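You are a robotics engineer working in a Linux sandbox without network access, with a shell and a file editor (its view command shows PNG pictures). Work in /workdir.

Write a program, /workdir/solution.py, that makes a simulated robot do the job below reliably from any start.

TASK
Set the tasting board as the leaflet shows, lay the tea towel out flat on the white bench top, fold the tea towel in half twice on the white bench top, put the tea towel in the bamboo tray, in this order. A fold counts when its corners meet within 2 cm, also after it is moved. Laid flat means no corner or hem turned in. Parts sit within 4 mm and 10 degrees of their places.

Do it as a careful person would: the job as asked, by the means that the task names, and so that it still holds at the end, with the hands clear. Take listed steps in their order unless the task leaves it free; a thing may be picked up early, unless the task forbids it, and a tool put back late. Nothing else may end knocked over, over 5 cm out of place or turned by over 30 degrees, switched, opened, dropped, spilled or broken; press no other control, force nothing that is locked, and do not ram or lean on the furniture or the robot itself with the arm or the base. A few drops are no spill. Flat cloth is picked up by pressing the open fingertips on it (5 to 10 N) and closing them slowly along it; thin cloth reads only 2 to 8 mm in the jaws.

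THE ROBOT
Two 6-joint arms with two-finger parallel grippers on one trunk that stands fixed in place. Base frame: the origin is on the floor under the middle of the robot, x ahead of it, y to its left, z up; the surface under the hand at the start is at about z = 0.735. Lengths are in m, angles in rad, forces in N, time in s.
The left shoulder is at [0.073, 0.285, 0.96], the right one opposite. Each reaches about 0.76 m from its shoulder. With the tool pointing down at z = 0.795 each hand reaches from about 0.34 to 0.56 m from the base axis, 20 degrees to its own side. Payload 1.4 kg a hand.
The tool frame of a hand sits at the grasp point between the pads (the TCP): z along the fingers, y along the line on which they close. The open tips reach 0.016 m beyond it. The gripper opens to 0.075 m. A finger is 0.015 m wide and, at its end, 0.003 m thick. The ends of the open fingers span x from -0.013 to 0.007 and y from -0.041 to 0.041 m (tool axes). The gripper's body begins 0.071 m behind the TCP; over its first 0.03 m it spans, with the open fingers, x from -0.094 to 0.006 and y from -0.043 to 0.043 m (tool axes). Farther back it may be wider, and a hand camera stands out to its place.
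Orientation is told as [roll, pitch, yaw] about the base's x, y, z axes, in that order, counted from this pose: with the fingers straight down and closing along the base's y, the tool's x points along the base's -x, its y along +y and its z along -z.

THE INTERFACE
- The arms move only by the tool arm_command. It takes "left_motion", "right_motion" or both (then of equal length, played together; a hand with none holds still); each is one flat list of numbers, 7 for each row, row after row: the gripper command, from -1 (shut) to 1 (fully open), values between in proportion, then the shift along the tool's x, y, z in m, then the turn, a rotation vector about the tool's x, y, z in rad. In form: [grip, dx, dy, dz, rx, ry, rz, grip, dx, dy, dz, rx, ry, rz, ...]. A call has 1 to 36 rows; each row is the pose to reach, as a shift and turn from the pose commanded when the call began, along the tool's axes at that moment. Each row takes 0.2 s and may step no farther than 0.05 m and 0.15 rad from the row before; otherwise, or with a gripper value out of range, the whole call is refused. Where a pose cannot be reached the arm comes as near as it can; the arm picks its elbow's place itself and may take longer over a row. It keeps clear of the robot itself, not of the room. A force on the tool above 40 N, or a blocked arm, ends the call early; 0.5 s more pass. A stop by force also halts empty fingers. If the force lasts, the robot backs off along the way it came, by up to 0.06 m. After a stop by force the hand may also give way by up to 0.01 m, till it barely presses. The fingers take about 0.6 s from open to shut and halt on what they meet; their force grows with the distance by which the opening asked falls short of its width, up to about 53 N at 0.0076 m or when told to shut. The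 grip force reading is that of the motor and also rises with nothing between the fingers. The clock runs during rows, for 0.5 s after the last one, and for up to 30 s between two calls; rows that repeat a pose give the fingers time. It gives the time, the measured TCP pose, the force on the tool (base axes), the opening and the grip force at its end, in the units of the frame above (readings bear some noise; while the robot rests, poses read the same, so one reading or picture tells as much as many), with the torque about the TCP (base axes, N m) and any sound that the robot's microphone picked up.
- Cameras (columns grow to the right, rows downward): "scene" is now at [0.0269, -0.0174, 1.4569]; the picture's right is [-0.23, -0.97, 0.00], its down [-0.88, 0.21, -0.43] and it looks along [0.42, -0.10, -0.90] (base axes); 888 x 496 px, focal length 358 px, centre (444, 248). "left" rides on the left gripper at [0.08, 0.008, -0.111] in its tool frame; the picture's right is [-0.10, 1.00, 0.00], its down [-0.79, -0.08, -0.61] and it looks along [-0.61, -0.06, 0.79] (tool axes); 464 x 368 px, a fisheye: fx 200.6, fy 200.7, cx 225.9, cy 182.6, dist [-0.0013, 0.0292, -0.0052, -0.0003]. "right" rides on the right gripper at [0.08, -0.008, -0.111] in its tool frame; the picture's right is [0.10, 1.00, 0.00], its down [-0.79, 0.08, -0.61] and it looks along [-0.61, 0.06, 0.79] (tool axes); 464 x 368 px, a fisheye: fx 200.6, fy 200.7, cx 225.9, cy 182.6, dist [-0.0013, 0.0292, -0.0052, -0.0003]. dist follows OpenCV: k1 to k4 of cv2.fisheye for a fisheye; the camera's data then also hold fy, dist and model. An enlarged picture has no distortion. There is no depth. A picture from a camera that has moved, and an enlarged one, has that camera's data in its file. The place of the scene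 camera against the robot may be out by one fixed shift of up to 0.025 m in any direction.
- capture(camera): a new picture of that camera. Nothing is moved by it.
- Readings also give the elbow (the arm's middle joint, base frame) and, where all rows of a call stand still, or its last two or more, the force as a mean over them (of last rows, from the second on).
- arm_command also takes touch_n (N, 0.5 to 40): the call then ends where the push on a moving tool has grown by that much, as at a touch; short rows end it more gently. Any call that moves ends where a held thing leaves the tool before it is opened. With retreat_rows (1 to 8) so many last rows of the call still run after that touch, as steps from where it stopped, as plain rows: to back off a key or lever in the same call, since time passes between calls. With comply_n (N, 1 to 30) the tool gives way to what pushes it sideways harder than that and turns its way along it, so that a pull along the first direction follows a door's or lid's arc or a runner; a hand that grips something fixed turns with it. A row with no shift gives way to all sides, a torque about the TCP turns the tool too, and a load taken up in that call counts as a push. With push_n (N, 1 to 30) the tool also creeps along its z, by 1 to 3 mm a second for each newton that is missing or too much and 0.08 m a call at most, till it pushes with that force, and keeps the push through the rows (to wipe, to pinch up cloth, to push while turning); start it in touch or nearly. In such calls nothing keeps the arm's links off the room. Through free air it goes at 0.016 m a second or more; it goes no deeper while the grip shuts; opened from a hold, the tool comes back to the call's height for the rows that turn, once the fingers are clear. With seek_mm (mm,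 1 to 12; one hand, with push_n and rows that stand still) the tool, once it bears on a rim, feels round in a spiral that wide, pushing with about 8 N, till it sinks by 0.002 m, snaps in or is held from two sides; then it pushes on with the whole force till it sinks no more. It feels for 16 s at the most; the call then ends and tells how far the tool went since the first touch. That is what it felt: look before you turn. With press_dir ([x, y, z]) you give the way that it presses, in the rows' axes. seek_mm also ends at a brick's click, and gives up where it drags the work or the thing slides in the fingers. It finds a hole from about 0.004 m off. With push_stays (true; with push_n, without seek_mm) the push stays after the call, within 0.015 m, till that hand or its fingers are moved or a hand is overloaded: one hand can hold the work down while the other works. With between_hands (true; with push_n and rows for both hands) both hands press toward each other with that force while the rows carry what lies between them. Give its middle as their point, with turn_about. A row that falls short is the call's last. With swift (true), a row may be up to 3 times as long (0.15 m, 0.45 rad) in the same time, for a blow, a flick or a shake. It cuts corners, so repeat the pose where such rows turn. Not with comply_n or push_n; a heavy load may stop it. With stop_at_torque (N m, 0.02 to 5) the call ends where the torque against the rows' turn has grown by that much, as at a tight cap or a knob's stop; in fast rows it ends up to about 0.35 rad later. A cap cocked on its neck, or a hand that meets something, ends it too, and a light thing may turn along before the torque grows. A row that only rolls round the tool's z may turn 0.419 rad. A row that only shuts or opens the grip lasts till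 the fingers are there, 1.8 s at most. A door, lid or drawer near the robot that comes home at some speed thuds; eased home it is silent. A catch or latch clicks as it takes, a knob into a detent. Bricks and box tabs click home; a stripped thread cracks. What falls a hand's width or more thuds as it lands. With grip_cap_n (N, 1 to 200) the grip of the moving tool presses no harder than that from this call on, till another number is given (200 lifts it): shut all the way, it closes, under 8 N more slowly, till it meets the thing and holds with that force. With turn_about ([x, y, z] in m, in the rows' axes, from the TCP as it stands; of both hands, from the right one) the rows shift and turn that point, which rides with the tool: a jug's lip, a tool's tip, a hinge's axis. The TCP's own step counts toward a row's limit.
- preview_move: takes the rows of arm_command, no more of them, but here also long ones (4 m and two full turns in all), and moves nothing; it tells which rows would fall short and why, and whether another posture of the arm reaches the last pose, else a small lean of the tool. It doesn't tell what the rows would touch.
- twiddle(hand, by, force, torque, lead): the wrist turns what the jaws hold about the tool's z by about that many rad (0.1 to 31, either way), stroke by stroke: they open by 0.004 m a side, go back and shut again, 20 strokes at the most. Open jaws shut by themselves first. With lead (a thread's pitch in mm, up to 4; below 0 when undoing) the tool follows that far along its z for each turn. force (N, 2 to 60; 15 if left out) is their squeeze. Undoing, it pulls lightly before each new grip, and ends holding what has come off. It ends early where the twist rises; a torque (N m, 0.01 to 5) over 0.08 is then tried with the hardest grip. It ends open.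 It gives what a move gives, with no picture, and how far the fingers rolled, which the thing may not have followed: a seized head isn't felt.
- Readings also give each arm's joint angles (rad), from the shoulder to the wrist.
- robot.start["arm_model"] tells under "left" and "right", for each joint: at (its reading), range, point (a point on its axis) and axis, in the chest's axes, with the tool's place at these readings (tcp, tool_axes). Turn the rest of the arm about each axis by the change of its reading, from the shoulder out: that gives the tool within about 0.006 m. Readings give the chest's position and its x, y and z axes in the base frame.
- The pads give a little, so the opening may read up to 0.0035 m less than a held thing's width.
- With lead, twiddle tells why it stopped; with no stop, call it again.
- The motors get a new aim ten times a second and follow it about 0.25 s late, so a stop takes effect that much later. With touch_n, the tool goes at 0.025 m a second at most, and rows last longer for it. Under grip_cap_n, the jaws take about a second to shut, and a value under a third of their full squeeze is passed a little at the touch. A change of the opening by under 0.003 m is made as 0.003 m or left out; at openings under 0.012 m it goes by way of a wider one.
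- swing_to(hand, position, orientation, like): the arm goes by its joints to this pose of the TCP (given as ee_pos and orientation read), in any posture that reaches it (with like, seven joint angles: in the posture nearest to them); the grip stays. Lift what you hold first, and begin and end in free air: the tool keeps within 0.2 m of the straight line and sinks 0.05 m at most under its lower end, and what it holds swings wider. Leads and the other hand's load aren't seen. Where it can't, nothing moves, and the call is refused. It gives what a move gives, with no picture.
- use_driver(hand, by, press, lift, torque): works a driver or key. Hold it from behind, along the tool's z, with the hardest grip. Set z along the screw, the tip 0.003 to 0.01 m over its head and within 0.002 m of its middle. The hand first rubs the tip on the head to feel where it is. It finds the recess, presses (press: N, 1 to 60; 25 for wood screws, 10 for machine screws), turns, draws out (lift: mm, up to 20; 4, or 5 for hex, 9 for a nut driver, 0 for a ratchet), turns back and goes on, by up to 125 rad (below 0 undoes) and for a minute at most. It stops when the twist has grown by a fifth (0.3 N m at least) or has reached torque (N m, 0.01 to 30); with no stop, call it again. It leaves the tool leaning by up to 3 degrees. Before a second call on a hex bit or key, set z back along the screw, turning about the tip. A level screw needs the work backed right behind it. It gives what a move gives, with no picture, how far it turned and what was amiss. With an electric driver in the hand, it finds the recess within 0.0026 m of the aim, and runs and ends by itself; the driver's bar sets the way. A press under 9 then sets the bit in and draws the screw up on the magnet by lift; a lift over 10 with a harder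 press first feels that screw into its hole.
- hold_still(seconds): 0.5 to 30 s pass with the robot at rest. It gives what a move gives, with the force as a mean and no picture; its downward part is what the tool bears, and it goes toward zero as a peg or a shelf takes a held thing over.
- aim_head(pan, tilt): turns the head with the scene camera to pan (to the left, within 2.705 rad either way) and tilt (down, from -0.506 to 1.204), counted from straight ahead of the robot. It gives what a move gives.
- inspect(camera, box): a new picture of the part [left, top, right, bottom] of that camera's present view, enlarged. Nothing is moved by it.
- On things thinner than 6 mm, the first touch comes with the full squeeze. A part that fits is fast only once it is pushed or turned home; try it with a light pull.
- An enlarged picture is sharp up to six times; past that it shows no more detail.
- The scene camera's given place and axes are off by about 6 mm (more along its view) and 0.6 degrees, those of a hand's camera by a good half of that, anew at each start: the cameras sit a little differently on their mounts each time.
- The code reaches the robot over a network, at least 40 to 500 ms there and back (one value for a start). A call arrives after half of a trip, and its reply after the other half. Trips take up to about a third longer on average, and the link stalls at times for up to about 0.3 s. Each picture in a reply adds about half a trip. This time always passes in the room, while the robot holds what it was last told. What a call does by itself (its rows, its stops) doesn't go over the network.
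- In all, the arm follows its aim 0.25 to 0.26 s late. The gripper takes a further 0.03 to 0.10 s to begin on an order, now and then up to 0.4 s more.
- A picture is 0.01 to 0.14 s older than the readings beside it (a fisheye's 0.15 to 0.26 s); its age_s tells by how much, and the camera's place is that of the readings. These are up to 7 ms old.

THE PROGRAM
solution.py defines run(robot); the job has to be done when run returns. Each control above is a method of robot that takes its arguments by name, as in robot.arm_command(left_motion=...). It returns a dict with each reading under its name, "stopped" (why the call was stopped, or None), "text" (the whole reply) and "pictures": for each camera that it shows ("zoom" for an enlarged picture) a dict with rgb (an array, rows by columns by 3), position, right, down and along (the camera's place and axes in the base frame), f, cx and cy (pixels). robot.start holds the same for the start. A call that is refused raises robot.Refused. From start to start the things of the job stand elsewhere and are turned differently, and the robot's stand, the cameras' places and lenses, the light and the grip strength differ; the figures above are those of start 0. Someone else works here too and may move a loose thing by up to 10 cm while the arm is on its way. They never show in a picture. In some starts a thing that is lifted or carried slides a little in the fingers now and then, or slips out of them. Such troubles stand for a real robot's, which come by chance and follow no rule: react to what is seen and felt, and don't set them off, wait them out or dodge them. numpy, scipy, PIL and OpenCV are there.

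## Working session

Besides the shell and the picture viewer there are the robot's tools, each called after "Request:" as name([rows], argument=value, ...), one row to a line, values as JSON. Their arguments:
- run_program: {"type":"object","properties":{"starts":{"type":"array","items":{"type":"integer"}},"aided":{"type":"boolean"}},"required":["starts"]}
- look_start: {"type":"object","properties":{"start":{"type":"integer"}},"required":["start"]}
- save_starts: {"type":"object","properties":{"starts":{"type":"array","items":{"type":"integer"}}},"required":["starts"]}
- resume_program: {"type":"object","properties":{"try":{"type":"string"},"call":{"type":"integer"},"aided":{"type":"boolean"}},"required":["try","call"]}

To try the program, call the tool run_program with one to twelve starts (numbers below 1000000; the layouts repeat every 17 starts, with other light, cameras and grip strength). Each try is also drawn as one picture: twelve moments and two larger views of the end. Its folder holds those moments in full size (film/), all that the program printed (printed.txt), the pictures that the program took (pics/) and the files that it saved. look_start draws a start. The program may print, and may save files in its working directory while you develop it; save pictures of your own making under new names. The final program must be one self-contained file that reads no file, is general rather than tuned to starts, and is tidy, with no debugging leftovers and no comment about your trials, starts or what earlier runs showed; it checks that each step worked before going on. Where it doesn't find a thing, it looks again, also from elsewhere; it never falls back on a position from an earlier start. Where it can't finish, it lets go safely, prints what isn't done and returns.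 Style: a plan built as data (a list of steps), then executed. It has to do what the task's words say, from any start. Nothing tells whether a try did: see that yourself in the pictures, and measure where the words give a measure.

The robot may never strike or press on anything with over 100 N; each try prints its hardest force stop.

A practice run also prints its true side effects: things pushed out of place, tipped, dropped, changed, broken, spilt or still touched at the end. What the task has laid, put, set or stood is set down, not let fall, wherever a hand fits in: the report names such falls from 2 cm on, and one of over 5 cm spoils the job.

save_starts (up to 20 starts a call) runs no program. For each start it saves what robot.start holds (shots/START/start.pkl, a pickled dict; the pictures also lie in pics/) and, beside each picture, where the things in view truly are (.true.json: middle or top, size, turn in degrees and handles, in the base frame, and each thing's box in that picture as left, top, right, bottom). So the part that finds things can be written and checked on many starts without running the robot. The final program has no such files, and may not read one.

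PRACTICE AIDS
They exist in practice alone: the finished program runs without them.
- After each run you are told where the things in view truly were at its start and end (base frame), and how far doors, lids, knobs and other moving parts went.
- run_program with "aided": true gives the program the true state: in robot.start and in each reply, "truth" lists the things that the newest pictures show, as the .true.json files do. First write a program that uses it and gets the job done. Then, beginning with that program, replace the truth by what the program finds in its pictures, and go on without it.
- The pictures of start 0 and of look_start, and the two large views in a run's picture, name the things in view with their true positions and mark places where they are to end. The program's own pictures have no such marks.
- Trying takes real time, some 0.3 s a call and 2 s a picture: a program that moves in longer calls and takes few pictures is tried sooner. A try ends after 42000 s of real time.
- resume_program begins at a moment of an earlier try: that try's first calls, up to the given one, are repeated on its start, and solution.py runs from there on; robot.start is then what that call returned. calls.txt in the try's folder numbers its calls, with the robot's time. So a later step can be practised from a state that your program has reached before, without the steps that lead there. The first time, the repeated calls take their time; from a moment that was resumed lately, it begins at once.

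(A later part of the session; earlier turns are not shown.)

```bash
cd /workdir; cat src/h_cloth.py src/f_world.py
```

```text
# ---------------------------------------------------------------- seeing the towel

TOWEL_SIDE = 0.292
SQUARE = np.array([[-1, -1], [1, -1], [1, 1], [-1, 1]])  # near right, far right, far left, near left

# Where the towel falls short of lying flat: the point that it should reach, the way out to there, by how much it falls
# short of its square, and at a corner how much of its tip is missing.
Gap = namedtuple("Gap", "point way size cut")
# A point of the towel's outline, the directions of its two legs, and how much it looks like a corner of the hem.
Corner = namedtuple("Corner", "point back ahead trust index")


def cloth_points(view, bench):
    """The places on the bench that the towel covers in a picture by the scene camera."""
    chart = Chart(WORK_MIDDLE, 0.75, 0.004)
    mask = (chart.draw(view, is_cloth(view)) > 0.5) & (beyond_edge(bench, BENCH_HALF, chart.points) < 0.02)
    found = blobs(closed(opened(mask, 1), 3), 0.003 / chart.cell ** 2)
    if not found:
        raise Trouble("the tea towel isn't in view")
    return chart.points[found[0]]


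def fit_line(points):
    """The middle of points, the direction of their line from the first to the last, and their spread about it."""
    middle = points.mean(0)
    _, spread, axes = np.linalg.svd(points - middle, full_matrices=False)
    return middle, axes[0] * np.sign(axes[0] @ (points[-1] - points[0])), spread[1] / math.sqrt(len(points))


def cross(a, b):
    return a[..., 0] * b[..., 1] - a[..., 1] * b[..., 0]


class Cloth:
    """The towel in an enlarged picture, drawn from above. line: its outline, counterclockwise, 1 mm a step."""

    def __init__(self, view, points, z=BENCH_Z + 0.001):
        low, high = points.min(0), points.max(0)
        self.chart = chart = Chart((low + high) / 2, (high - low).max() / 2 + 0.04, 0.001, z)
        teal = chart.draw(view, np.maximum(view.teal, 0))
        self.mask = ndimage.binary_fill_holes(blobs(teal > 0.4 * np.median(teal[opened(teal > 0.05, 2)]), 100)[0])
        self.eye = view.pose.p
        self.shade = np.log(chart.draw(view, view.light) + 0.02)
        self.depth = ndimage.distance_transform_edt(self.mask).astype(np.float32) * chart.cell
        self.area = self.mask.sum() * chart.cell ** 2
        self.middle = chart.points[self.mask].mean(0)[:2]
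        line = ndimage.gaussian_filter1d(chart.place(outline(self.mask)), 1.2, axis=0, mode="wrap")
        if cv2.contourArea(line.astype(np.float32), True) < 0:
            line = line[::-1]
        run = np.concatenate([[0], np.cumsum(norm(np.roll(line, -1, 0) - line))])
        steps = np.arange(0, run[-1], 0.001)
        self.line = np.stack([np.interp(steps, run[:-1], column, period=run[-1]) for column in line.T], 1)

    def inset(self, point, depth):
        """The nearest place to a point that lies so far inside the outline."""
        places = self.chart.points[np.abs(self.depth - depth) < self.chart.cell][:, :2]
        return places[np.argmin(norm(places - point))]

    def core(self, depth):
        """The middle, or the nearest place to it that lies so far inside the outline."""
        return self.middle if self.depth_at(self.middle) > depth else self.inset(self.middle, min(depth, 0.9 * self.depth.max()))

    def depth_at(self, points):
        return self.chart.read(self.depth, points)

    def edge_toward(self, point, way):
        """Where the outline is met, going this way from a point inside it."""
        points = point + np.outer(np.arange(0, TOWEL_SIDE, 0.0005), way)
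        return points[np.argmax(self.depth_at(points) < 0.0005)]

    def stretch(self, first, last):
        """The outline's points from one index to another."""
        return self.line[np.arange(first, last, 1 if last > first else -1) % len(self.line)]

    def corners(self):
        """The points where the outline turns sharply outward."""
        back, ahead = (unit(np.roll(self.line, k, 0) - self.line) for k in (10, -10))
        angles = np.arctan2(cross(ahead, back), np.sum(ahead * back, 1)) % (2 * np.pi)
        sharpest = (angles == ndimage.minimum_filter1d(angles, 25, mode="wrap")) & (angles < 2.5)
        return [max((self.corner_at(index, *legs) for legs in itertools.permutations((30, 30, 12), 2)), key=lambda c: c.trust)
                for index in np.flatnonzero(sharpest)]

    def corner_at(self, index, behind, before):
        """A hem's corner is square and sharp, has straight legs and lies flat, so that it is evenly lit."""
        a, back, bent_a = fit_line(self.stretch(index - 3, index - behind))
        b, ahead, bent_b = fit_line(self.stretch(index + 3, index + before))
        tip = self.line[index]
        angle = math.atan2(cross(ahead, back), ahead @ back)
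        meeting = a + back * cross(b - a, ahead) / cross(back, ahead) if 0.3 < angle < 2.6 else tip + 0.01
        wedge = np.linspace(0.25e-3, 1e-3, 8)
        shade = self.chart.read(self.shade, tip + wedge[:, None, None] * behind * back + wedge[:, None] * before * ahead)
        flaws = np.array([(angle - np.pi / 2) / 0.2, (bent_a + bent_b) / 0.0014, norm(meeting - tip) / 0.003,
                          shade.std() / 0.06, float(behind != before)])
        return Corner(meeting if norm(meeting - tip) < 0.004 else tip, back, ahead, 1 / (1 + flaws @ flaws / 2), index)

    def bow(self, a, b):
        """How far the outline from one corner on to another strays from the straight line between them."""
        points = self.stretch(a.index, a.index + (b.index - a.index) % len(self.line))
        return np.abs(cross(points - a.point, unit(b.point - a.point))).max()

    def edge_near(self, point, reach):
        """The outline round a point, with that point as its origin."""
        along = lifted(unit(np.roll(self.line, -3, 0) - np.roll(self.line, 3, 0)), 0.0)
        edge = Edge(lifted(self.line - point[:2], 0.0), along, np.cross(along, UP), "teal", 0.03)
        return part_of(edge, (norm(edge.points) < reach) & (np.arange(len(along)) % 3 == 0))

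    def box(self):
        """The smallest rectangle round the outline: its corners, counterclockwise."""
        corners = cv2.boxPoints(cv2.minAreaRect(self.line.astype(np.float32))).astype(float)
        return corners if cv2.contourArea(corners.astype(np.float32), True) > 0 else corners[::-1]

    def quad(self):
        """The corners, counterclockwise, where the lines along the outline's four sides meet."""
        box, lines = self.box(), []
        for a, b in zip(box, np.roll(box, -1, 0)):
            share, inset = (self.line - a) @ (b - a) / norm(b - a) ** 2, cross(unit(b - a), self.line - a)
            points = self.line[(np.abs(share - 0.5) < 0.38) & (inset < 0.03)].astype(np.float32)
            fit = cv2.fitLine(points, cv2.DIST_L1, 0, 1e-5, 1e-4)[:, 0] if len(points) > 20 else [*unit(b - a), *a]
            lines.append(np.reshape(fit, (2, 2)).astype(float))
        return np.array([p + u * cross(q - p, v) / cross(u, v) for (u, p), (v, q) in zip(np.roll(lines, 1, 0), lines)])

    def square(self, yaw, turned_in=None):
        """The corners that the towel would have if it lay flat, in the order of SQUARE for a heading near yaw.

        turned_in is the number of a side whose hem is known to be turned in."""
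        points, box = self.line[::5], self.box()
        yaw += wrap(4 * (bearing(box[1] - box[0]) - yaw)) / 4

        def corners(values):
            turn, shear = yaw + 5 * values[2], 3 * values[3]
            return values[:2] + TOWEL_SIDE / 2 * SQUARE @ [heading(turn + shear), heading(turn + np.pi / 2 - shear)]

        def cost(values):
            outside = -insets(corners(values), points)
            touch = np.exp(-(outside.max(0) / 0.004) ** 2) * (outside.argmax(0) != turned_in)
            return (np.clip(outside.max(0) / 0.004 - 0.5, 0, 3) ** 2 - touch).mean() + (values[3] / 0.05) ** 2

        starts = [np.append(box[np.argmax(box @ offset)] - offset, [0, 0]) for offset in corners(np.zeros(4))]
        fits = [minimize(cost, start, method="Nelder-Mead", options={
            "initial_simplex": start + 0.005 * np.eye(5, 4), "xatol": 2e-4, "fatol": 1e-3}) for start in starts]
        return corners(min(fits, key=lambda fit: fit.fun).x)

    def gaps(self, square):
        """The gaps at the four corners of a square, then at three stretches of each of its sides."""
        gaps, sides = [], unit(np.roll(square, -1, 0) - square)
        for point, before, after in zip(square, np.roll(sides, 1, 0), sides):
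            nearest, axes = self.line[np.argmin(norm(self.line - point))], np.array([before, -after])
            tip = np.linalg.solve(axes, (self.line[norm(self.line - nearest) < 0.03] @ axes.T).max(0))
            way = unit(tip - nearest + 0.012 * unit(before - after))
            gaps.append(Gap(tip, way, self.shortfalls([point])[0], self.misses([tip])[0]))
        for middle, side in zip(middles_of(square), sides):
            for point in middle + np.outer([-0.075, 0.0, 0.075], side):
                size = np.median(self.shortfalls(point + np.outer(np.linspace(-0.04, 0.04, 9), side)))
                gaps.append(Gap(point, -across(side), size, 0.0))
        return gaps

    def tip_height(self, corner, view):
        """How far a corner's tip stands off the bench, by where a picture from elsewhere shows it."""
        places, eyes = self.chart.points[..., :2], np.array([self.eye, view.pose.p])
        near = norm(places - corner) < 0.05
        seen = [places[mask & near] for mask in (self.mask, opened(self.chart.draw(view, is_cloth(view)) > 0.5, 1))]
        if min(map(len, seen)) < 300:
            return 0.0
        tips = np.array([each[np.argmax(each @ (corner - self.middle))] for each in seen])
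        parallax = np.subtract(*(tips - eyes[:, :2]) / (eyes[:, 2:] - BENCH_Z))
        return np.subtract(*tips) @ parallax / max(parallax @ parallax, 0.3)

    def shortfalls(self, points):
        """How far points lie outside the outline."""
        return self.misses(points) * (self.depth_at(np.asarray(points)) < 0.0005)

    def misses(self, points):
        """How far points lie from the outline."""
        return norm(np.asarray(points)[:, None] - self.line).min(1)


def sides_of(polygon):
    return norm(np.roll(polygon, -1, 0) - polygon)


def middles_of(polygon):
    return (polygon + np.roll(polygon, -1, 0)) / 2


def insets(polygon, points):
    """How far points lie inside each side of a counterclockwise polygon."""
    return cross(unit(np.roll(polygon, -1, 0) - polygon)[:, None], points - polygon[:, None])
# ---------------------------------------------------------------- what is where

BRISK = {"pace": 0.044, "turn": 0.135}
OPEN_HAND = hand_balls(0.05)
PATIENCE = 12000.0  # seconds after which the towel is not laid out anew


def parked(hand):
    return Pose(np.array([0.06, 0.56 * SIDES[hand], 0.97]), tool_axes(1.5 * SIDES[hand]))


def part_blocks(part):
    pose, kind = upright(part.pose.p, part.pose.yaw), part.kind
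    base = pose.p[2]
    if kind is LID:
        return [Block(pose, np.zeros(2), kind.radius, base + 0.013), Block(pose, np.zeros(2), 0.007, base + kind.height)]
    blocks = [Block(pose, np.zeros(2), kind.radius, base + kind.height)]
    if kind is POT:
        blocks.append(Block(pose, np.array([0.048, 0.0]), 0.005, base + 0.045))
    return blocks


class Job:
    """The robot and what is known of the bench."""

    def __init__(self, robot):
        self.rig = Rig(robot)
        self.scene = self.board_view = None  # the last pictures of the whole bench and of the board
        self.bench = self.board = self.leaflet = self.tray = None
        self.placed = {}  # by seat name: the part's pose in the board's axes
        self.loose, self.cloth_blocks = [], []
        self.held = {}  # by hand: the part in it, posed in the tool's axes
        self.tuned = set()  # the hands whose cameras have been set against their fingers
        self.offsets = {}  # by hand: its offset as set by the board or the tray, and at each good pinch since then
        self.twists = {}  # by hand: its twist as set by the board or the tray, and by each sight of the flat towel since
        self.failed = []  # ways of taking hold that came to nothing
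        self.misses = dict.fromkeys(SIDES, 0)  # by hand: how many pinches in a row it has missed
        self.outer = {}  # by hand that holds the towel's edge: the side of the outer finger along the tool's y
        self.place = None  # where the towel is laid out; x points away from the robot
        self.folds = []  # for each fold, the way from the loose edges to its crease
        self.creases = []  # the ways to edges that are likely creases, each with the towel's area up to which that holds
        self.lays = 0  # how often the towel has been lifted to open it
        self.setbacks = 0  # how many of these lays in a row came to nothing
        self.mended = {}  # by the number of a flaw in the towel: how large it was at each try to mend it
        self.curled_end = 1.0  # 1 if the flat towel's far right corner stood higher than the far left one, else -1
        self.turned_over = False  # whether it lies as it was turned over, with its far hem turned in
        self.chance = np.random.default_rng(0)

    def has_time(self):
        return self.rig.state["clock"] < PATIENCE

    def blocks(self, without=None, tray_open=False):
        blocks = [*ROBOT_BLOCKS, Block(self.board, BOARD_HALF, 0.0, BOARD_Z)]
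        if self.leaflet:
            blocks.append(self.leaflet)
        if self.tray and tray_open:
            wall = upright([TRAY_HALF[0] - 0.004, 0, 0])
            blocks += [Block(self.tray @ upright([0, 0, 0], side * np.pi / 2) @ wall, np.array([0.004, TRAY_HALF[1]]), 0.0,
                             TRAY_RIM_Z) for side in range(4)]
        elif self.tray:
            blocks.append(Block(self.tray, TRAY_HALF, 0.0, TRAY_RIM_Z))
        return blocks + [block for part in self.on_board() + self.loose if part is not without
                         for block in part_blocks(part)]

    def on_board(self):
        return [Part(seat.kind, self.board @ self.placed[seat.name]) for seat in SEATS if seat.name in self.placed]

    def in_open(self, point, margin):
        """Whether a point is on the bench, and neither on nor behind the leaflet."""
        behind = self.leaflet and beyond_edge(self.leaflet.pose @ upright([0.3, 0, 0]),
                                              self.leaflet.half + [0.31, 0.1], point) < 0
        return beyond_edge(self.bench, BENCH_HALF, point) < -margin and not behind

    def over(self, hand, pose, z, least=0.05):
        """A pose at a height over another, drawn in till it is in reach and clear of the leaflet."""
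        pose = drawn_in(self.rig, hand, pose.at_height(z), least)
        for _ in range(24 if self.leaflet else 0):
            if Room([self.leaflet]).gap(pose, OPEN_HAND) > 0.02:
                break
            pose = pose.shifted(-0.005 * at(heading(facing_out(hand, pose.p)), 0))
        return pose

    def round_to(self, hand, a, b):
        """The way of an empty hand between two poses well over the bench."""
        return [self.over(hand, pose, pose.p[2], 0.0) for pose in way_round(self.rig, hand, a, b)]

    def rising(self, hand):
        """The way that lifts an empty hand well over the things on the bench."""
        pose = self.rig.pose(hand)
        return [self.over(hand, pose, z) for z in (0.83, 0.9) if z > pose.p[2] + 0.015] or [pose]

    def park(self, wanted=SIDES):
        """Takes the arms out of the scene camera's view."""
        rig = self.rig
        hands = [hand for hand in wanted if norm(rig.pose(hand).p - parked(hand).p) > 0.05]
        for hand in [hand for hand in hands if hand not in self.held and rig.opening[hand] < 0.001]:
            rig.grip([hand], 0.036)
        for hand in [hand for hand in hands if not rig.elbow_up(hand)]:
            rig.swing(hand, parked(hand))
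            hands.remove(hand)
        ways = {hand: self.rising(hand) for hand in hands}
        if ways:
            rig.move({hand: way + self.round_to(hand, way[-1], parked(hand)) for hand, way in ways.items()}, **BRISK)
        for hand in [hand for hand in wanted if hand in rig.unsure]:
            rig.swing(hand, parked(hand))

    def way_to(self, hand, pose):
        """The way of an empty hand to well over a pose."""
        up = self.rising(hand)
        return up + self.round_to(hand, up[-1], self.over(hand, pose, max(pose.p[2], 0.9), 0.3))

    def parted(self, poses):
        """Poses of the hands, moved aside toward their shoulders as far as it takes for them to rise and turn freely."""
        balls, room = hand_balls(0.04), Room(self.blocks())
        for _ in range(15 if len(poses) > 1 else 0):
            if self.rig.gap(poses, balls) > 0.05:
                break
            steps = {hand: pose.shifted(0.01 * at(unit((shoulder(hand) - pose.p)[:2] + [0.25, 0]), 0))
                     for hand, pose in poses.items()}
            poses = {hand: step if room.gap(step, balls) > 0.015 and self.rig.slack(hand, step) > 0.02 else poses[hand]
                     for hand, step in steps.items()}
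        return poses

    def come_to(self, goals, opening):
        """Brings empty hands down to poses from above."""
        rig, aside = self.rig, self.parted(goals)
        rig.move({hand: self.way_to(hand, pose) for hand, pose in aside.items()}, opening, **BRISK)
        rig.move({hand: [self.over(hand, pose, max(pose.p[2], 0.84), 0.02), pose] + [goals[hand]] * (aside is not goals)
                  for hand, pose in aside.items()})

    def survey(self):
        """Looks the bench over with the arms out of the way; gives the picture."""
        rig = self.rig
        self.park()
        view = self.scene = rig.look("scene")
        if self.tray is None:
            tray, score = find_tray(view, WORK_MIDDLE, 0.75, [])
            self.tray = levelled(tray, BENCH_Z) if score > 0.75 else None
        board, close = board_in_scene(rig, view, self.tray)
        if self.board is None:
            rig.shift_camera("scene", [view, close], UP * (BOARD_Z - board.p[2]))
            board = board.at_height(BOARD_Z)
            self.bench = find_bench(view, robot_mask(rig, view))
            self.placed = {seat.name: seat.place for seat in seats_filled(close, board)}
        else:
            board = Pose(close.on_level(close.project(board.p), BOARD_Z), board.R)
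        self.board, self.board_view = levelled(board, BOARD_Z), close
        self.leaflet = find_leaflet(view, self.bench, self.board) or self.leaflet
        others = [block for block in (Block(self.board, BOARD_HALF, 0.0, BOARD_Z), self.leaflet) if block]
        tray, score = find_tray(view, WORK_MIDDLE, 0.75, others)
        if score > 0.55:
            self.tray = levelled(tray, BENCH_Z)
        self.cloth_blocks = self.heap_blocks(view)
        self.loose = self.loose_parts(view) if len(self.placed) < len(SEATS) else []
        dbg("survey", self.board.p, np.degrees(self.board.yaw), list(self.placed), *[(p.kind.name, p.pose.p.round(3).tolist()) for p in self.loose])
        return view

    def heap_blocks(self, view):
        """Posts that stand for the crumpled towel."""
        chart = Chart(WORK_MIDDLE, 0.6, 0.005, BENCH_Z + 0.01)
        cloth = (chart.draw(view, is_cloth(view)) > 0.5) & (beyond_edge(self.bench, BENCH_HALF, chart.points) < -0.02)
        depth = ndimage.distance_transform_edt(opened(cloth, 1))[::4, ::4] * chart.cell
        return [Block(upright(point), np.zeros(2), 0.011, BENCH_Z + min(0.02 + inset, 0.055))
                for point, inset in zip(chart.points[::4, ::4][depth > 0], depth[depth > 0])]

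    def loose_parts(self, view):
        parts = []
        for kind in (POT, LID, CUP):
            for spot in spots_of(kind, view, WORK_MIDDLE, 0.75):
                taken = any(norm(spot - part.pose.p[:2]) < 0.033 for part in self.on_board() + parts)
                if taken or not self.in_open(spot, 0.005):
                    continue
                base = BOARD_Z - 0.002 if beyond_edge(self.board, BOARD_HALF, spot) < 0 else BENCH_Z
                middle = view.on_level(view.project(at(spot, BENCH_Z + 0.7 * kind.height)), base + 0.7 * kind.height)
                close = self.rig.zoom("scene", view, middle + 0.065 * np.concatenate([np.eye(3), -np.eye(3)]))
                fit = fit_part(kind.edges, close, upright(at(middle, base)), [0.005, 0.005, 0.0005], 0.01)
                if fit.share > 0.5:
                    pose = spout_turn(close, fit.pose, np.arange(-3.1, 3.2, 0.1)) if kind is POT else fit.pose
                    parts.append(Part(kind, levelled(pose, base)))
                else:
                    dbg("not a", kind.name, spot, fit.share)
        return parts

    def hand_view(self, hand):
        """A picture by a hand's camera, whose place is set against the fingertips at the first chance."""
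        rig = self.rig
        view = rig.look(hand)
        if hand not in self.tuned and hand not in self.held and rig.width(hand) > 0.03:
            tool = rig.pose(hand)
            fit = fit_pose([view], lambda eye, reach: finger_edges(rig.width(hand)), tool,
                           [0.004, 0.004, 0.004, 0, 0, 0], [0.006, 0.004, 0.002, 0.001])
            dbg("fingers", hand, tool.inverse()(fit.pose.p), fit.share)
            if fit.share > 0.7:
                rig.shift_camera(hand, [view], tool.p - fit.pose.p)
                self.tuned.add(hand)
        return view

    def finger_mask(self, hand, view):
        tool = self.rig.pose(hand)
        return view.covered([tool(cloud) for cloud in finger_clouds(self.rig.width(hand))], 2).astype(np.float32)

    def sight_board(self, hand, view, parts=()):
        """Sets a hand right by the board as its camera sees it; True if the board is not where it was."""
        hidden = np.maximum(not_board(view), view.covered([part.pose(part.kind.body) for part in parts], 3))
        seen = sight_slab(view, self.board, BOARD_HALF, board_edges, hidden)
        moved = norm(seen.p - self.board.p) > 0.035 or abs(wrap(seen.yaw - self.board.yaw)) > 0.17
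        if moved:
            self.board = levelled(seen, BOARD_Z)
        self.rig.register(hand, [view], seen, self.board)
        self.offsets[hand], self.twists[hand] = [self.rig.offset[hand]], [self.rig.twist[hand]]
        return moved

    def sight_tray(self, hand, view):
        """Sets a hand right by the tray as its camera sees it."""
        rim = self.tray.at_height(TRAY_RIM_Z)
        seen = sight_slab(view, rim, TRAY_HALF, tray_edges, not_board(view))
        if norm(seen.p - rim.p) > 0.04:
            raise Trouble("the tray isn't where it was")
        self.rig.register(hand, [view], seen, rim)
        self.offsets[hand], self.twists[hand] = [self.rig.offset[hand]], [self.rig.twist[hand]]

    def stray(self, hand):
        """How far a hand's offset is from its usual one."""
        return self.rig.offset[hand] - np.median(self.offsets[hand], 0)


def sight_slab(view, guess, half, edges, hidden):
    """The pose of the board or the tray in a picture by a hand's camera."""
    def fitted(start, reaches):
        return fit_pose([view], edges, start, [0.012, 0.012, 0.008, 0.04, 0.04, 0.08],
                        [*reaches, 0.006, 0.003, 0.002, 0.001], [hidden])

    fit = fitted(guess, [])
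    if fit.share < 0.75:
        chart = Chart(guess.p, 0.27, 0.004, guess.p[2])
        rough, _ = find_slab(chart, wood_evidence(view, chart), half, guess.yaw + np.arange(-0.6, 0.61, 0.06))
        fit = max(fit, *(fitted(start, reaches) for start in (guess, rough) for reaches in ([0.012], [0.02, 0.012])),
                  key=lambda f: f.share)
    dbg("slab seen", (fit.pose.p - guess.p) * 1e3, np.degrees(rotvec(fit.pose.R @ guess.R.T)), fit.share)
    if fit.share < 0.5:
        raise Trouble("the hand's camera doesn't show the board or the tray clearly")
    return fit.pose
```

```bash
cd /workdir; cat dev/x2.py dev/hook.py dev/build.py dev/variants.py; diff src/k_folds.py src_v14/k_folds.py
```

```text
import os
START=int(os.getcwd().rsplit('start',1)[1].split('_')[0]) if 'start' in os.getcwd() else 0
RUN=int(os.path.basename(os.getcwd())[:3]) if 'start' in os.getcwd() else 0
V=dict(last=True,folds=[],tea=True,stop=99,limit=10000,spare=1800,redo=8)
VARIANTS={}
exec(open('/workdir/dev/variants.py').read())
V.update(VARIANTS.get(START,{})); V.update(VARIANTS.get(('run',RUN),{}))
class TimeUp(Exception): pass
_look=look_at_towel
def look_at_towel(job,layers=1):
    c=_look(job,layers)
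    if 'start' in os.getcwd() and _time.time()-_S['t0']>V['limit']: raise TimeUp
    return c
def mismatch():
    t=_towel()
    if not t: return None,np.zeros(6,int)
    C=np.array(t['own_corners']); return t,(np.sort(norm(C[:,None]-C)[np.triu_indices(4,1)])*1000).round().astype(int)
def report(job,name,ok):
    if ok and name in('fold_once','fold_again'): _look(job,2*len(job.folds))
    t,d=mismatch()
    if t:
        z=(np.array(t['own_corners'])[:,2]*1000-735).round().astype(int)
        txt=f"{name[:7]} {'' if ok else 'FAILED'} {t.get('lies_open')} {z if name=='spread' else d[:2] if d[-1]>200 else d[-3:]} n{_S['n']} t{_time.time()-_S['t0']:.0f}"
        print(txt) if name in('spread','fold_once','fold_again','check_tray') else dbg('PRINT',txt)
    return d
ARCH=(0.0055,0.004,0.008)[START%3]
def fold_by_crease(job, cloth, fold, pinches, stages, way):
    first, level = stages[0], np.zeros(3)
    start, top = at(middle_of(pinches), BENCH_Z), at(middle_of(pinches), first.point[2])
    pinch(job, cloth, pinches, fold.force, 0.002, fold.layers)
    move_held(job, pinches, [Stage(start + share * (top - start), 0.0, level) for share in (0.3, 0.65, 1.0)])
    dbg("TRUE", "hung", [job.hand_view(hand) and 0 for hand in pinches])
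    move_held(job, pinches, [Stage(top + share * (first.point - top), share * first.turn, level) for share in (0.33, 0.66, 1.0)])
    job.rig.call("hold_still", seconds=1.0)
    dbg("TRUE", "ready")
    if fold.layers==1 and V.get('tilt',START%2):
        room=Room(job.blocks(tray_open=True)); P={h:p for h,(_,p) in held_poses(job,room,pinches,first).items()}
        mid=(P['left'].p+P['right'].p)/2
        for ang in (0.45,-0.45,0.2):
            T={h:p.shifted(rot(ang*way)@(p.p-mid)-(p.p-mid)+0.137*abs(math.sin(ang))*UP) for h,p in P.items()}
            haul(job,{h:[T[h]] for h in P},pace=0.02); job.rig.call("hold_still", seconds=1.0); dbg("TRUE","tilt",ang)
            haul(job,{h:[P[h]] for h in P},pace=0.02); job.rig.call("hold_still", seconds=1.0); dbg("TRUE","level")
    move_held(job, pinches, stages[1:], [SWEEP, 0.035, 0.02, 0.012, 0.012], 0.25)
    dbg("TRUE", "laid", [job.rig.pose(h).R[:, 2].round(2).tolist() for h in pinches])
    slip_out(job, pinches, [0.045 * way + 0.006 * UP], 0.01 + 0.002 * fold.layers)
    job.folds = [heading(bearing(earlier) + first.turn) for earlier in job.folds] + [way[:2]]
def main(robot):
    job=Job(robot); dbg('V',START,V); number=0; redo=V['redo']; names=[s.name for s in PLAN]
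    while number<len(PLAN) and number<=V['stop']:
        step=PLAN[number]
        if step.action is place_part and not V['tea']: number+=1; continue
        dbg('STEP',step.name)
        try:
            ok=carry_out(job,step)
            d=report(job,step.action.__name__,ok) if 5<number<16 else None
        except TimeUp: print('time up in',step.name,job.lays); break
        except Exception: print('BUG',_tb.format_exc()[-300:]); dbg(_tb.format_exc()); ok=False
        if step.action is check_board: dbg('BOARD',list(job.placed)); len(job.placed)<5 and print('board',list(job.placed)); ok=False
        if ok or step.action is place_part: number+=1
        elif number and redo and _time.time()-_S['t0']<V['limit']-V['spare']: redo-=1; number=6; job.lays=0
        else: break
import time as _time, pickle as _pickle, traceback as _tb
np.set_printoptions(precision=3,suppress=True,linewidth=200)
_log=open('dbg.txt','w'); _S=dict(n=0,rig=None,t0=_time.time())
import os as _os
_D='/workdir/data/'+_os.path.basename(_os.getcwd()); _os.makedirs(_D,exist_ok=True); _cf=open(_D+'/calls.pks','wb')
def _towel():
    t=[x for x in _S.get('truth') or [] if x['name']=='tea towel' and 'own_corners' in x]; return t[0] if t else None
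def dbg(*a):
    if a and isinstance(a[0],str) and a[0]=='TRUE':
        t=_towel(); r=_S['rig']
        if not t: return
        C=np.array(t['own_corners']); _S.setdefault('marks',[]).append(dict(n=_S['n'],tag=a[1],C=C,open=t.get('lies_open'),top=t['top_z'],tools={h:tuple(r.pose(h)) for h in SIDES},w={h:r.width(h) for h in SIDES}))
        a=a+(t.get('lies_open'),t['top_z'],(C*1000).round().astype(int).tolist(),*[(h[0],(tips_of(r.pose(h))*1000).round().astype(int).tolist(),round(r.width(h)*1000,1)) for h in SIDES if r.pose(h).p[0]>0.1])
    r=_S['rig']; t=r.state.get('clock',0) if r else 0
    print(f"{_S['n']:4d} {t:6.1f}",*[np.round(x,4) if isinstance(x,(float,np.ndarray,np.floating)) else x for x in a],file=_log,flush=True)
_call=Rig.call
def _c(self,tool,**k):
    _S['rig']=self; r=_call(self,tool,**k); _S['n']+=1
    if _S['n']==1: _S['t0']=_time.time()
    if tool=='arm_command':
        _pickle.dump(dict(n=_S['n'],k=k,aim={h:tuple(self.aim[h]) for h in SIDES},st={a:b for a,b in r.items() if a not in('pictures','truth')}),_cf); _cf.flush()
        if r['stopped'] or 'out of reach' in r['text']: dbg('STOP',(r['stopped'] or '')[:80],*[(h[0],self.pose(h).p.round(3).tolist(),r[h+'_contact_force']) for h in SIDES],'gap %.3f'%arms_gap({h:self.reading(h) for h in SIDES},hand_balls(0.03)))
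    if r.get('truth') is not None: _S['truth']=r['truth']
    return r
Rig.call=_c
_view=Rig.view
def _v(self,camera,picture,white=None):
    v=_view(self,camera,picture,white)
    _pickle.dump(dict(n=_S['n'],cam=camera,pic={k:(cv2.imencode('.png',x)[1] if k=='rgb' else x) for k,x in picture.items()},white=v.white,pose=tuple(v.pose),truth=_S.get('truth'),tools={h:tuple(self.pose(h)) for h in SIDES},state={k:x for k,x in self.state.items() if k not in('pictures','text','truth','arm_model')}),open(f"{_D}/{_S['n']}.pkl",'wb'))
    return v
Rig.view=_v
_print=print
def print(*a,**k):
    if 'file' not in k:
        dbg('PRINT',*a)
        if str(a[0]).startswith('lay the towel out flat:'): return
    _print(*a,**k)
_run=run
def run(robot):
    try: globals().get('main',_run)(robot)
    except Exception:
        dbg(_tb.format_exc()); _print(_tb.format_exc()[-600:])
    finally:
        _pickle.dump(_S.get('marks',[]),open('marks.pkl','wb')); _print('real',int(_time.time()-_S['t0']),'clock',_S['rig'].state.get('clock'),'calls',_S['n'])
"""build.py [final | extra.py ...]: joins src/ into solution.py"""
import sys,glob,re
src='\n\n'.join(open(f).read() for f in sorted(glob.glob('/workdir/src/*.py')))
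if sys.argv[1:]==['final']:
    src=re.sub(r'(?m)^ *(else:\n *)?dbg\(.*\n(?= *\S|\n)',lambda m:'',src) if False else src
    src=re.sub(r'(?m)^( *)else:\n\1    dbg\(.*\n(?!\1    )','',src)
    src=re.sub(r'(?m)^ *dbg\(.*\n','',src)
else:
    src+='\n\n'+open('/workdir/dev/hook.py').read()+''.join('\n\n'+open(f).read() for f in sys.argv[1:])
compile(src,'solution.py','exec')
open('/workdir/solution.py','w').write(src); print(len(src.splitlines()),'lines')

import ast as _ast, collections as _c
_t=_ast.parse(''.join(open(f).read()+'\n' for f in sorted(__import__('glob').glob('/workdir/src/*.py'))))
_n=[x.name for x in _t.body if isinstance(x,(_ast.FunctionDef,_ast.ClassDef))]+[t.id for x in _t.body if isinstance(x,_ast.Assign) for T in x.targets for t in _ast.walk(T) if isinstance(t,_ast.Name)]
_d=[k for k,v in _c.Counter(_n).items() if v>1]
assert not _d,('DUPLICATE NAMES',_d)
VARIANTS={('run',66):dict(tea=False,limit=4000,spare=900)}
11c11
< SECOND_FOLD = Fold(2, (0.039, 0.067), ((0.35, 3.1), (1.9, 3.1)), 0.018, 0.012, 10.0, 0.007)
---
> SECOND_FOLD = Fold(2, (0.039, 0.067), ((0.35, 3.6), (1.9, 3.6)), 0.018, 0.012, 10.0, 0.007)
108c108
<     if flaws_among(cloth.gaps(square), 0.012):
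---
>     if flaws_among(cloth.gaps(square), 0.006):
112c112
<         slide_towel(job, cloth, 1, wrap(job.place.yaw + np.pi / 2 - bearing(ends[1] - ends[0])), job.place.p[:2])
---
>         slide_towel(job, cloth, 1, [(wrap(job.place.yaw + np.pi / 2 - bearing(ends[1] - ends[0])), job.place.p[:2])])
127c127
<     if np.abs(sides - wanted).max() > 0.04 or (np.sort(sides_of(cloth.box())) - np.sort(wanted)).max() > 0.022:
---
>     if np.abs(sides - wanted).max() > 0.025 or (np.sort(sides_of(cloth.box())) - np.sort(wanted)).max() > 0.022:
144,162d143
< def iron_corners(job):
<     """Irons the folded towel's loose corners, of which the topmost tend to curl up."""
<     cloth, quad, _, _ = look_at_folded(job)
<     gaps = cloth.gaps(quad)
<     for number in np.argsort(quad @ sum(job.folds))[:3 - len(job.folds)]:
<         gap = gaps[number]
<         iron(job, cloth, gap._replace(point=gap.point - 0.003 * len(job.folds) * gap.way, cut=0.0), 2 * len(job.folds))
< 
< 
< def slide_folded(job, facing, goal):
<     """Slides the folded towel till its middle is near a goal and its last crease faces this heading."""
<     for tries in range(4):
<         cloth, _, _, out = look_at_folded(job)
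<         turn = wrap(facing - bearing(out))
<         if abs(turn) < 0.1 + 0.1 * tries and norm(goal - cloth.middle) < 0.015 + 0.015 * tries:
<             return
<         slide_towel(job, cloth, 2 * len(job.folds), turn, goal)
< 
< 
164c145,147
<     """Slides the doubled towel to where both hands can take its middle; its more curled end is to come on top."""
---
>     """Slides the doubled towel to where both hands can take its middle, with an end toward the robot."""
>     cloth, _, _, out = look_at_folded(job)
> 
168c151
<         ends = middle + np.outer([-1, 1], job.curled_end * TOWEL_SIDE / 4 * line)
---
>         ends = middle + np.outer([-1, 1], TOWEL_SIDE / 4 * line)
172,173c155,157
<     dbg("lengthwise", offset, angle, job.curled_end)
<     slide_folded(job, job.place.yaw + angle - job.curled_end * np.pi / 2, job.place([*offset, 0])[:2])
---
>     turns = wrap(job.place.yaw + angle + np.array([-0.5, 0.5]) * np.pi - bearing(out))
>     dbg("lengthwise", offset, angle)
>     slide_towel(job, cloth, 2, [(turn, job.place([*offset, 0])[:2]) for turn in turns if abs(turn) < 2.2])
191a176
>     cloth, _, _, out = look_at_folded(job)
193c178
<     slide_folded(job, bearing(way), job.tray.p[:2] - (TRAY_HALF[0] + 0.12 + TOWEL_SIDE / 4) * way)
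---
>     slide_towel(job, cloth, 4, [(wrap(bearing(way) - bearing(out)), job.tray.p[:2] - (TRAY_HALF[0] + 0.12 + TOWEL_SIDE / 4) * way)])
211c196
<         push_on(rig, {hand: [wide.shifted(0.003 * UP - forward * out)]}, pace=0.006)
---
>         push_on(rig, {hand: [wide.shifted(0.004 * UP - forward * out)]}, pace=0.006)
214,232c199,200
<     shut_on_crease(job, hand, opening)
< 
< 
< def shut_on_crease(job, hand, opening):
<     """Rocks a tilted hand till its upper finger pins all layers, and shuts the lower one toward it along the bench."""
<     rig, now = job.rig, job.rig.pose(hand)
<     lower = -upper_side(now)
<     out, tilt, rise = unit(lower[:2]), math.asin(-lower[2]), 2.5 * LAYER
<     pin = at((tips_of(now) + opening / 2 * lower)[:2] - opening * out, BENCH_Z + 3.3 * LAYER)
< 
<     def pinning(width):
<         dip = math.asin(rise / (width + 0.003))
<         return tips_at(pin + at(width / 2 * out, -rise / 2), rot(at((dip - tilt) * across(out), 0)) @ now.R)
< 
<     push_on(rig, {hand: [pinning(opening).shifted(0.001 * UP)]}, turn=0.06, then_press=7.0)
<     dbg("TRUE", "pinned", rig.state[hand + "_contact_force"], job.hand_view(hand) and 0)
<     push_on(rig, {hand: [pinning(width) for width in np.linspace(opening, 0.014, 5)[1:]]}, opening=0.014, turn=0.04, press=7.0)
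<     dbg("TRUE", "wad", rig.state[hand + "_contact_force"], job.hand_view(hand) and 0)
<     push_on(rig, {hand: [pinning(0.008)]}, opening=0.0, turn=0.05)
---
>     now = rig.pose(hand)
>     push_on(rig, {hand: [now.shifted(-upper_side(now) * opening / 2)]}, opening=0.0, pace=0.003)
234,235c202,203
<     dbg("TRUE", "shut", job.hand_view(hand) and 0)
<     if rig.width(hand) < 1.5 * LAYER:
---
>     dbg("TRUE", "shut")
>     if rig.width(hand) < 0.35 * LAYER:
250,251c218,219
<     goal = at(job.tray.p[:2] + (TOWEL_SIDE / 4 - 0.028) * way[:2] + aside * across(way), TRAY_FLOOR_Z + 0.008)
<     rim = at(goal - 0.165 * way, BENCH_Z + 0.048)
---
>     goal = at(job.tray.p[:2] + (TOWEL_SIDE / 4 - 0.005) * way[:2] + aside * across(way), TRAY_FLOOR_Z + 0.007)
>     rim = at(goal - 0.185 * way, BENCH_Z + 0.048)
256c224
<     slip_out(job, pinches, [0.016 * way + 0.008 * UP, 0.032 * way + 0.04 * UP], 0.028)
---
>     slip_out(job, pinches, [0.012 * way + 0.012 * UP, 0.025 * way + 0.04 * UP], 0.014)
263c231
<         slide_towel(job, cloth, 8, wrap(4 * (job.tray.yaw - bearing(out))) / 4, job.tray.p[:2])
---
>         slide_towel(job, cloth, 8, [(wrap(4 * (job.tray.yaw - bearing(out))) / 4, job.tray.p[:2])])
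```

```bash
cd /workdir; cp -r src src_v15; cat dev/ed.py; cat dev/v3.py; cat dev/v4.py; cat dev/lib.py | head -60; ls runs | tail -15; cat dev/mock.py
```

```text
def edit(p,*pairs):
    p='/workdir/'+p; s=open(p).read()
    for a,b in pairs:
        assert s.count(a)==1,(p,a[:60],s.count(a))
        s=s.replace(a,b)
    open(p,'w').write(s)
def cut(p,a,b,new=''):
    p='/workdir/'+p; s=open(p).read(); i=s.index(a); j=s.index(b,i) if b else len(s); open(p,'w').write(s[:i]+new+s[j:])
from lib import *
from t16 import cloth_of
import re
# collects twice-folded looks: view, true corners
out=[]
for run in sys.argv[2:]:
  for d in sorted(glob.glob('/workdir/runs/'+run+'*')):
    name=d.split('/')[-1]
    if not glob.glob('/workdir/data/'+name): continue
    V=views(name); step=''; last=None
    for l in open(d+'/dbg.txt'):
        w=l.split()
        if len(w)<4: continue
        if w[2]=='STEP': step=' '.join(w[3:])
        if w[2]=='FOLDED':
            e=V[int(w[0])]; t=[x for x in e['truth'] or [] if x['name']=='tea towel' and 'own_corners' in x]
            if not t: continue
            C=np.array(t[0]['own_corners'])
            if last is not None and np.abs(C-last).max()<0.002: continue
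            last=C; e={k:e[k] for k in('pic','white','pose')}; out.append(dict(name=name,n=int(w[0]),folds=int(w[3]),step=step,e=e,C=C,top=t[0]['top_z'],open=t[0]['lies_open']))
pickle.dump(out,open(sys.argv[1],'wb')); print(len(out),sum(o['folds']==2 for o in out))
from lib import *
from t16 import cloth_of
f=lambda v:','.join('%d'%round(x) for x in v)
D=[o for o in pickle.load(open('folded.pkl','rb')) if o['folds']==2]
ims=[]; S=240
for o in D:
    C=o['C']; o['d']=norm(C[:,None]-C).max()*1e3; o['d2']=norm((C[:,None]-C)[...,:2]).max()*1e3
D=[o for o in D if o['d']<45]
D=[o for o in D if ('check' in o['step'])==(sys.argv[1]=='t') and ('check' in o['step'] or 'put' in o['step'])]
for o in sorted(D,key=lambda o:o['d2']):
    v=view_of(o['e']); c=cloth_of(v); q=c.quad(); C=o['C']; k=np.argmin(norm(q-C[:,:2].mean(0))); q=np.roll(q,-k,0)
    print(o['name'][-3:],o['n'],o['step'][:8],'d %d d2 %d'%(o['d'],o['d2']),'z',f(np.sort(C[:,2])*1e3-735),'sides',f(sides_of(q)*1e3),'box',f(sides_of(c.box())[:2]*1e3),'miss',f(c.misses(q)*1e3),'area %.3f'%(c.area/TOWEL_SIDE**2))
    mid=q.mean(0); R=0.1; g=np.linspace(R,-R,S); P=np.stack([*np.meshgrid(mid[0]+g,mid[1]+g,indexing='ij'),np.full((S,S),0.738)],-1)
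    uv=v.project(P.reshape(-1,3)).reshape(S,S,2).astype(np.float32); im=cv2.remap(cv2.GaussianBlur(v.rgb.astype(np.float32),(0,0),0.8),uv[...,0],uv[...,1],cv2.INTER_CUBIC)[...,::-1]
    im=np.clip(im*330,0,255).astype(np.uint8).copy(); cv2.putText(im,'%s %d: %d/%d'%(o['name'][-3:],o['n'],o['d'],o['d2']),(3,14),0,.5,(0,0,255),1)
    cv2.circle(im,tuple(int(t) for t in ((mid+R-q[0])/(2*R)*S)[::-1]),3,(0,0,255),-1); ims.append(im)
mont(ims,'../pics/a.png',7,1)
import glob as _g
def dbg(*a): print('   #',*[np.round(x,4) if isinstance(x,(float,np.ndarray,np.floating)) else x for x in a])
for _f in sorted(_g.glob('/workdir/src/*.py')):
    exec(compile(open(_f).read(),_f,'exec'))
import pickle,sys,glob
sys.path.insert(0,'/workdir')
from mont import mont
np.set_printoptions(precision=4,suppress=True,linewidth=170)
def bgr(v): return np.clip(v.rgb[...,::-1]*200,0,255).astype(np.uint8).copy()
def dots(im,uv,c=(0,0,255),r=1):
    for p in np.asarray(uv).reshape(-1,2):
        if np.all(np.abs(p)<5000): cv2.circle(im,(int(round(p[0]*16)),int(round(p[1]*16))),int(r*16),c,-1,cv2.LINE_AA,4)
    return im
def tr(e,name): return [t for t in e['truth'] if t['name']==name and 'centre' in t]
class _Lazy(dict):
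    def __getitem__(s,k): return pickle.load(open(dict.__getitem__(s,k),'rb'))
    def items(s): return ((k,s[k]) for k in s)
def views(run):
    d=glob.glob(f'/workdir/data/{run}')
    if d: return _Lazy(sorted((int(f.split('/')[-1][:-4]),f) for f in glob.glob(d[0]+'/*.pkl')))
    V=pickle.load(open(glob.glob(f'/workdir/runs/{run}')[0]+'/views.pkl','rb')); return {e['n']:e for e in V}
def view_of(e):
    p=dict(e['pic']); p['rgb']=cv2.imdecode(p['rgb'],-1); v=View(p,e['white']); v.pose=Pose(*e['pose']); return v
def calls(name):
    f=open(f'/workdir/data/{name}/calls.pks','rb'); C={}
    while True:
        try: c=pickle.load(f); C[c['n']]=c
        except Exception: return C
065_start244
065_start247
065_start249
066_start250
066_start251
066_start252
066_start253
066_start254
066_start255
066_start256
066_start257
066_start258
066_start259
066_start260
066_start261
"""kinematic dry run of the towel steps on synthetic towels"""
import lib
from t16 import *
import json,time
exec(open('x2.py').read().split('class TimeUp')[0]); lib.V=V
exec(open('mockbot.py').read())
if __name__=='__main__':
    lib.dbg=lambda *a:None
    heap=synth(np.array([[0.36,-0.1],[0.5,-0.12],[0.53,0.02],[0.47,0.13],[0.35,0.1]]))
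    for s in [int(a) for a in sys.argv[1:]]:
        rb,job=setup(s%17)
        if s%17==14: job.leaflet=None
        job.park(); job.place=P=choose_place(job); print(s,P.p[:2].round(2),end=' ')
        h=TOWEL_SIDE/2; rect=lambda x0,x1,y0,y1:P(lifted([[x0,y0],[x1,y0],[x1,y1],[x0,y1]],0))[:,:2]
        def lay(c): job.park(); lay_out(job,c,choose_corners(job,c,0.048,0),INSET)
        def over(c,f=turn_over,d=INSET):
            job.park(); p=hem_pinches(job,c,c.square(P.yaw))
            if not p[0]: raise Trouble('no hem')
            f(job,c,*p)
        def strokes(c,near):
            sq=c.square(P.yaw,near); out=''
            for g in c.gaps(sq):
                if flaw(g)>1: job.park(); out+='y' if stroke(job,c,sq,g) else 'N'
            if 'N' in out: raise Trouble(out)
        def shake(c,cr,l): job.park(); job.creases=[(np.array(w),1) for w in cr]; shake_out(job,c,l)
        if os.environ.get('HEAP'):
            trial('heap',rb,lay,heap); trial('shake',rb,shake,heap,[],2); w=into_tray(job)
            for e in (1,-1):
                trial('shT',rb,shake,synth(job.tray.p[:2]+SQUARE@np.array([w,across(w)])*h/2),[w,e*across(w)],8)
                trial('shP',rb,shake,synth(rect(-h/2,h/2,-h/2,h/2)),[[-1,0],[0,e]],2)
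        rb.verbose=len(sys.argv)==2; trial('over',rb,over,synth(rect(-h,h,-h,h))); trial('hemlay',rb,over,synth(rect(-h,h,-h,h)),lay_out,0.024); cl=P.p[0]-0.26-h
        flat=synth(rect(-h,h,-h,h)); ir=lib.iron; N=[0]
        def ironed(job,c,g,l=1):
            r=rb.rows; ir(job,c,g,l); N[0]+=rb.rows-r>40
        lib.iron=ironed
        for k in range(4): job.park(); trial('i%d'%k,rb,ironed,job,flat,flat.gaps(flat.square(P.yaw))[k])
        print('n',N[0],end=' '); N[0]=0
        L={'c':flat}; pl=choose_lay; sl=slide_towel
        def laid(w): way=L['way']; g=L['p'][-1].point+way*0.02; u=across(way[:2]); return synth(np.array([g[:2]-b*way[:2]+e*w*u for b,e in ((0,-1),(0,1),(h,1),(h,-1))]))
        def spy(job,fold,p,w,way,turn,goals): L['p']=pl(job,fold,p,w,way,turn,goals); L['way']=way; L['pin']=p; L['c']=laid(w/2); return L['p']
        lib.choose_lay=spy
        def spy2(job,c,l,turn,goal):
            f=job.folds[-1]; sl(job,c,l,turn,goal); t=wrap(bearing(job.folds[-1])-bearing(f)); sh=t/turn if abs(turn)>1e-3 else 1; print('s%.1f'%t,end=' ')
            L['c']=synth(c.middle+sh*(goal-c.middle)+(lifted(c.box()-c.middle,0)@rot(UP*t).T)[:,:2])
        lib.slide_towel=spy2
        lib.look_at_towel=lambda job,l=1:(job.park(),L['c'])[1]
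        def show(): print(L['p'][-1].point[:2].round(2),*['%.2f'%x for x,_ in held_poses(job,rb.room,L['pin'],L['p'][-1]).values()],end=' ')
        if rb.verbose: lib.dbg=lambda *a:a[0] in('slide','crease pinches','lengthwise') and print('\n',*a)
        job.curled_end=(1,-1)[s//17%2]
        trial('f1',rb,fold_once,job)
        if job.folds:
            show(); trial('iron',rb,iron_corners,job); print(N[0],end=' '); trial('turn',rb,turn_lengthwise,job); trial('f2',rb,fold_again,job)
        if len(job.folds)==2:
            show(); trial('iron',rb,iron_corners,job); print(N[0],end=' '); trial('turn',rb,turn_to_tray,job); trial('tray',rb,put_in_tray,job)
        lib.choose_lay=pl; lib.slide_towel=sl; lib.iron=ir; print()
```

```bash
cd /workdir; sed -n 1,135p src/c_view.py
```

```text
# ---------------------------------------------------------------- pictures

class View:
    """A picture with its camera's data and white-balanced colour measures."""

    def __init__(self, picture, white=None, shift=(0, 0, 0)):
        self.rgb = np.asarray(picture["rgb"], np.float32)
        axes = np.array([picture["right"], picture["down"], picture["along"]], float).T
        self.pose = Pose(np.array(picture["position"], float) + axes @ shift, Rotation.from_matrix(axes).as_matrix())
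        self.focal = np.array([picture["f"], picture.get("fy", picture["f"])])
        self.centre = np.array([picture["cx"], picture["cy"]]) - 0.5
        self.dist = picture.get("dist") if picture.get("model") == "fisheye" else None
        self.size = np.array(self.rgb.shape[1::-1])
        self.white = self.bench_colour() if white is None else white
        self.rgb /= self.white
        r, g, b = np.moveaxis(self.rgb, -1, 0)
        total = r + g + b + 0.08
        self.light = total / 3
        self.warm = (r - b) / total
        self.red = np.minimum(1.25 * (r + b) - 2.5 * g, 1.5 * (r - g)) / total
        self.green = (g - r) / total
        self.glaze = np.maximum(self.green, 0)
        off_hue = cv2.blur(g - b, (3, 3))
        self.teal = (g - r - np.maximum(3 * off_hue, -off_hue)) / total

    def bench_colour(self):
        """The colour of the bright, nearly grey part of the picture."""
        px = cv2.blur(self.rgb, (3, 3))[::3, ::3].reshape(-1, 3)
        top, low = px.max(1), px.min(1)
        px = px[(low > 0.74 * top) & (top > 90) & (top < 250)]
        if len(px) < 50:
            return np.full(3, 200.0, np.float32)
        total = px.sum(1)
        level = np.percentile(total, 70)
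        bright = px[total >= np.percentile(total, 40)]
        return (np.median(bright / bright.sum(1, keepdims=True), 0) * level).astype(np.float32)

    def project(self, points):
        c = (np.asarray(points, float) - self.pose.p) @ self.pose.R
        if self.dist is None:
            return self.centre + self.focal * c[..., :2] / np.maximum(c[..., 2:], 1e-3)
        r = np.maximum(norm(c[..., :2]), 1e-9)
        return self.centre + self.focal * c[..., :2] * (self.bend(np.arctan2(r, c[..., 2])) / r)[..., None]

    def bend(self, t):
        return t * (1 + sum(k * t ** (2 * i + 2) for i, k in enumerate(self.dist)))

    def rays(self, pixels):
        xy = (np.asarray(pixels, float) - self.centre) / self.focal
        if self.dist is not None:
            r = np.maximum(norm(xy), 1e-9)
            t = r
            for _ in range(6):
                t = t - (self.bend(t) - r) * 0.9
            return lifted(xy * (np.sin(t) / r)[..., None], np.cos(t)) @ self.pose.R.T
        return unit(lifted(xy, 1.0)) @ self.pose.R.T

    def on_level(self, pixels, z):
        d = self.rays(pixels)
        return self.pose.p + d * ((z - self.pose.p[2]) / np.minimum(d[..., 2:], -1e-3))

    def shows(self, pixels, margin=2):
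        inside = np.all((pixels >= margin) & (pixels <= self.size - 1 - margin), -1)
        if self.dist is not None:
            inside &= norm((pixels - self.centre) / self.focal) < 1.08
        return inside

    def covered(self, clouds, margin):
        """A mask of the picture's part that convex clouds of points take up, grown by a margin in pixels."""
        mask = np.zeros(self.light.shape, np.uint8)
        for cloud in clouds:
            uv = np.clip(self.project(cloud), -2000, 2000)
            cv2.fillConvexPoly(mask, cv2.convexHull(np.round(uv).astype(np.int32)), 1)
        return grown(mask, margin)

    def box_round(self, points):
        uv = self.project(points)
        low = np.clip(uv.min(0), 0, self.size - 12)
        return floats([*low, *np.clip(uv.max(0), low + 10, self.size)])


def sample(image, pixels):
    """Bilinear values of an image at an array of pixel places."""
    uv = np.asarray(pixels, np.float32)
    flat = uv if uv.ndim == 3 else uv.reshape(1, -1, 2)
    values = cv2.remap(np.asarray(image, np.float32), flat, None, cv2.INTER_LINEAR, borderMode=cv2.BORDER_REPLICATE)
    return values.reshape(uv.shape[:-1] + image.shape[2:])


class Chart:
    """A square grid on a level plane, onto which pictures are drawn as seen from above."""

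    def __init__(self, middle, half, cell, z=BENCH_Z):
        self.cell, self.z = cell, z
        self.origin = np.asarray(middle[:2], float) - half
        steps = np.arange(int(2 * half / cell) + 1)
        self.shape = (len(steps), len(steps))
        self.points = lifted(self.place(np.stack(np.meshgrid(steps, steps), -1)), z)

    def place(self, cells):
        return self.origin + self.cell * np.asarray(cells, float)

    def cells(self, points):
        return (np.asarray(points, float)[..., :2] - self.origin) / self.cell

    def draw(self, view, image):
        uv = view.project(self.points)
        values = sample(image, uv)
        values[~view.shows(uv, 0)] = 0
        return values

    def read(self, image, points):
        return sample(image, self.cells(points))


def blobs(mask, least):
    """The connected parts of a mask with at least so many cells, the largest first."""
    count, labels, stats, _ = cv2.connectedComponentsWithStats(mask.astype(np.uint8), connectivity=4)
    order = sorted(range(1, count), key=lambda k: -stats[k, 4])
    return [labels == k for k in order if stats[k, 4] >= least]


def outline(mask):
    contours = cv2.findContours(mask.astype(np.uint8), cv2.RETR_EXTERNAL, cv2.CHAIN_APPROX_NONE)[0]
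    return max(contours, key=cv2.contourArea)[:, 0].astype(float)


def disc(radius):
    return cv2.getStructuringElement(cv2.MORPH_ELLIPSE, (2 * int(radius) + 1,) * 2)


def opened(mask, radius):
    return cv2.morphologyEx(mask.astype(np.uint8), cv2.MORPH_OPEN, disc(radius)) > 0
```

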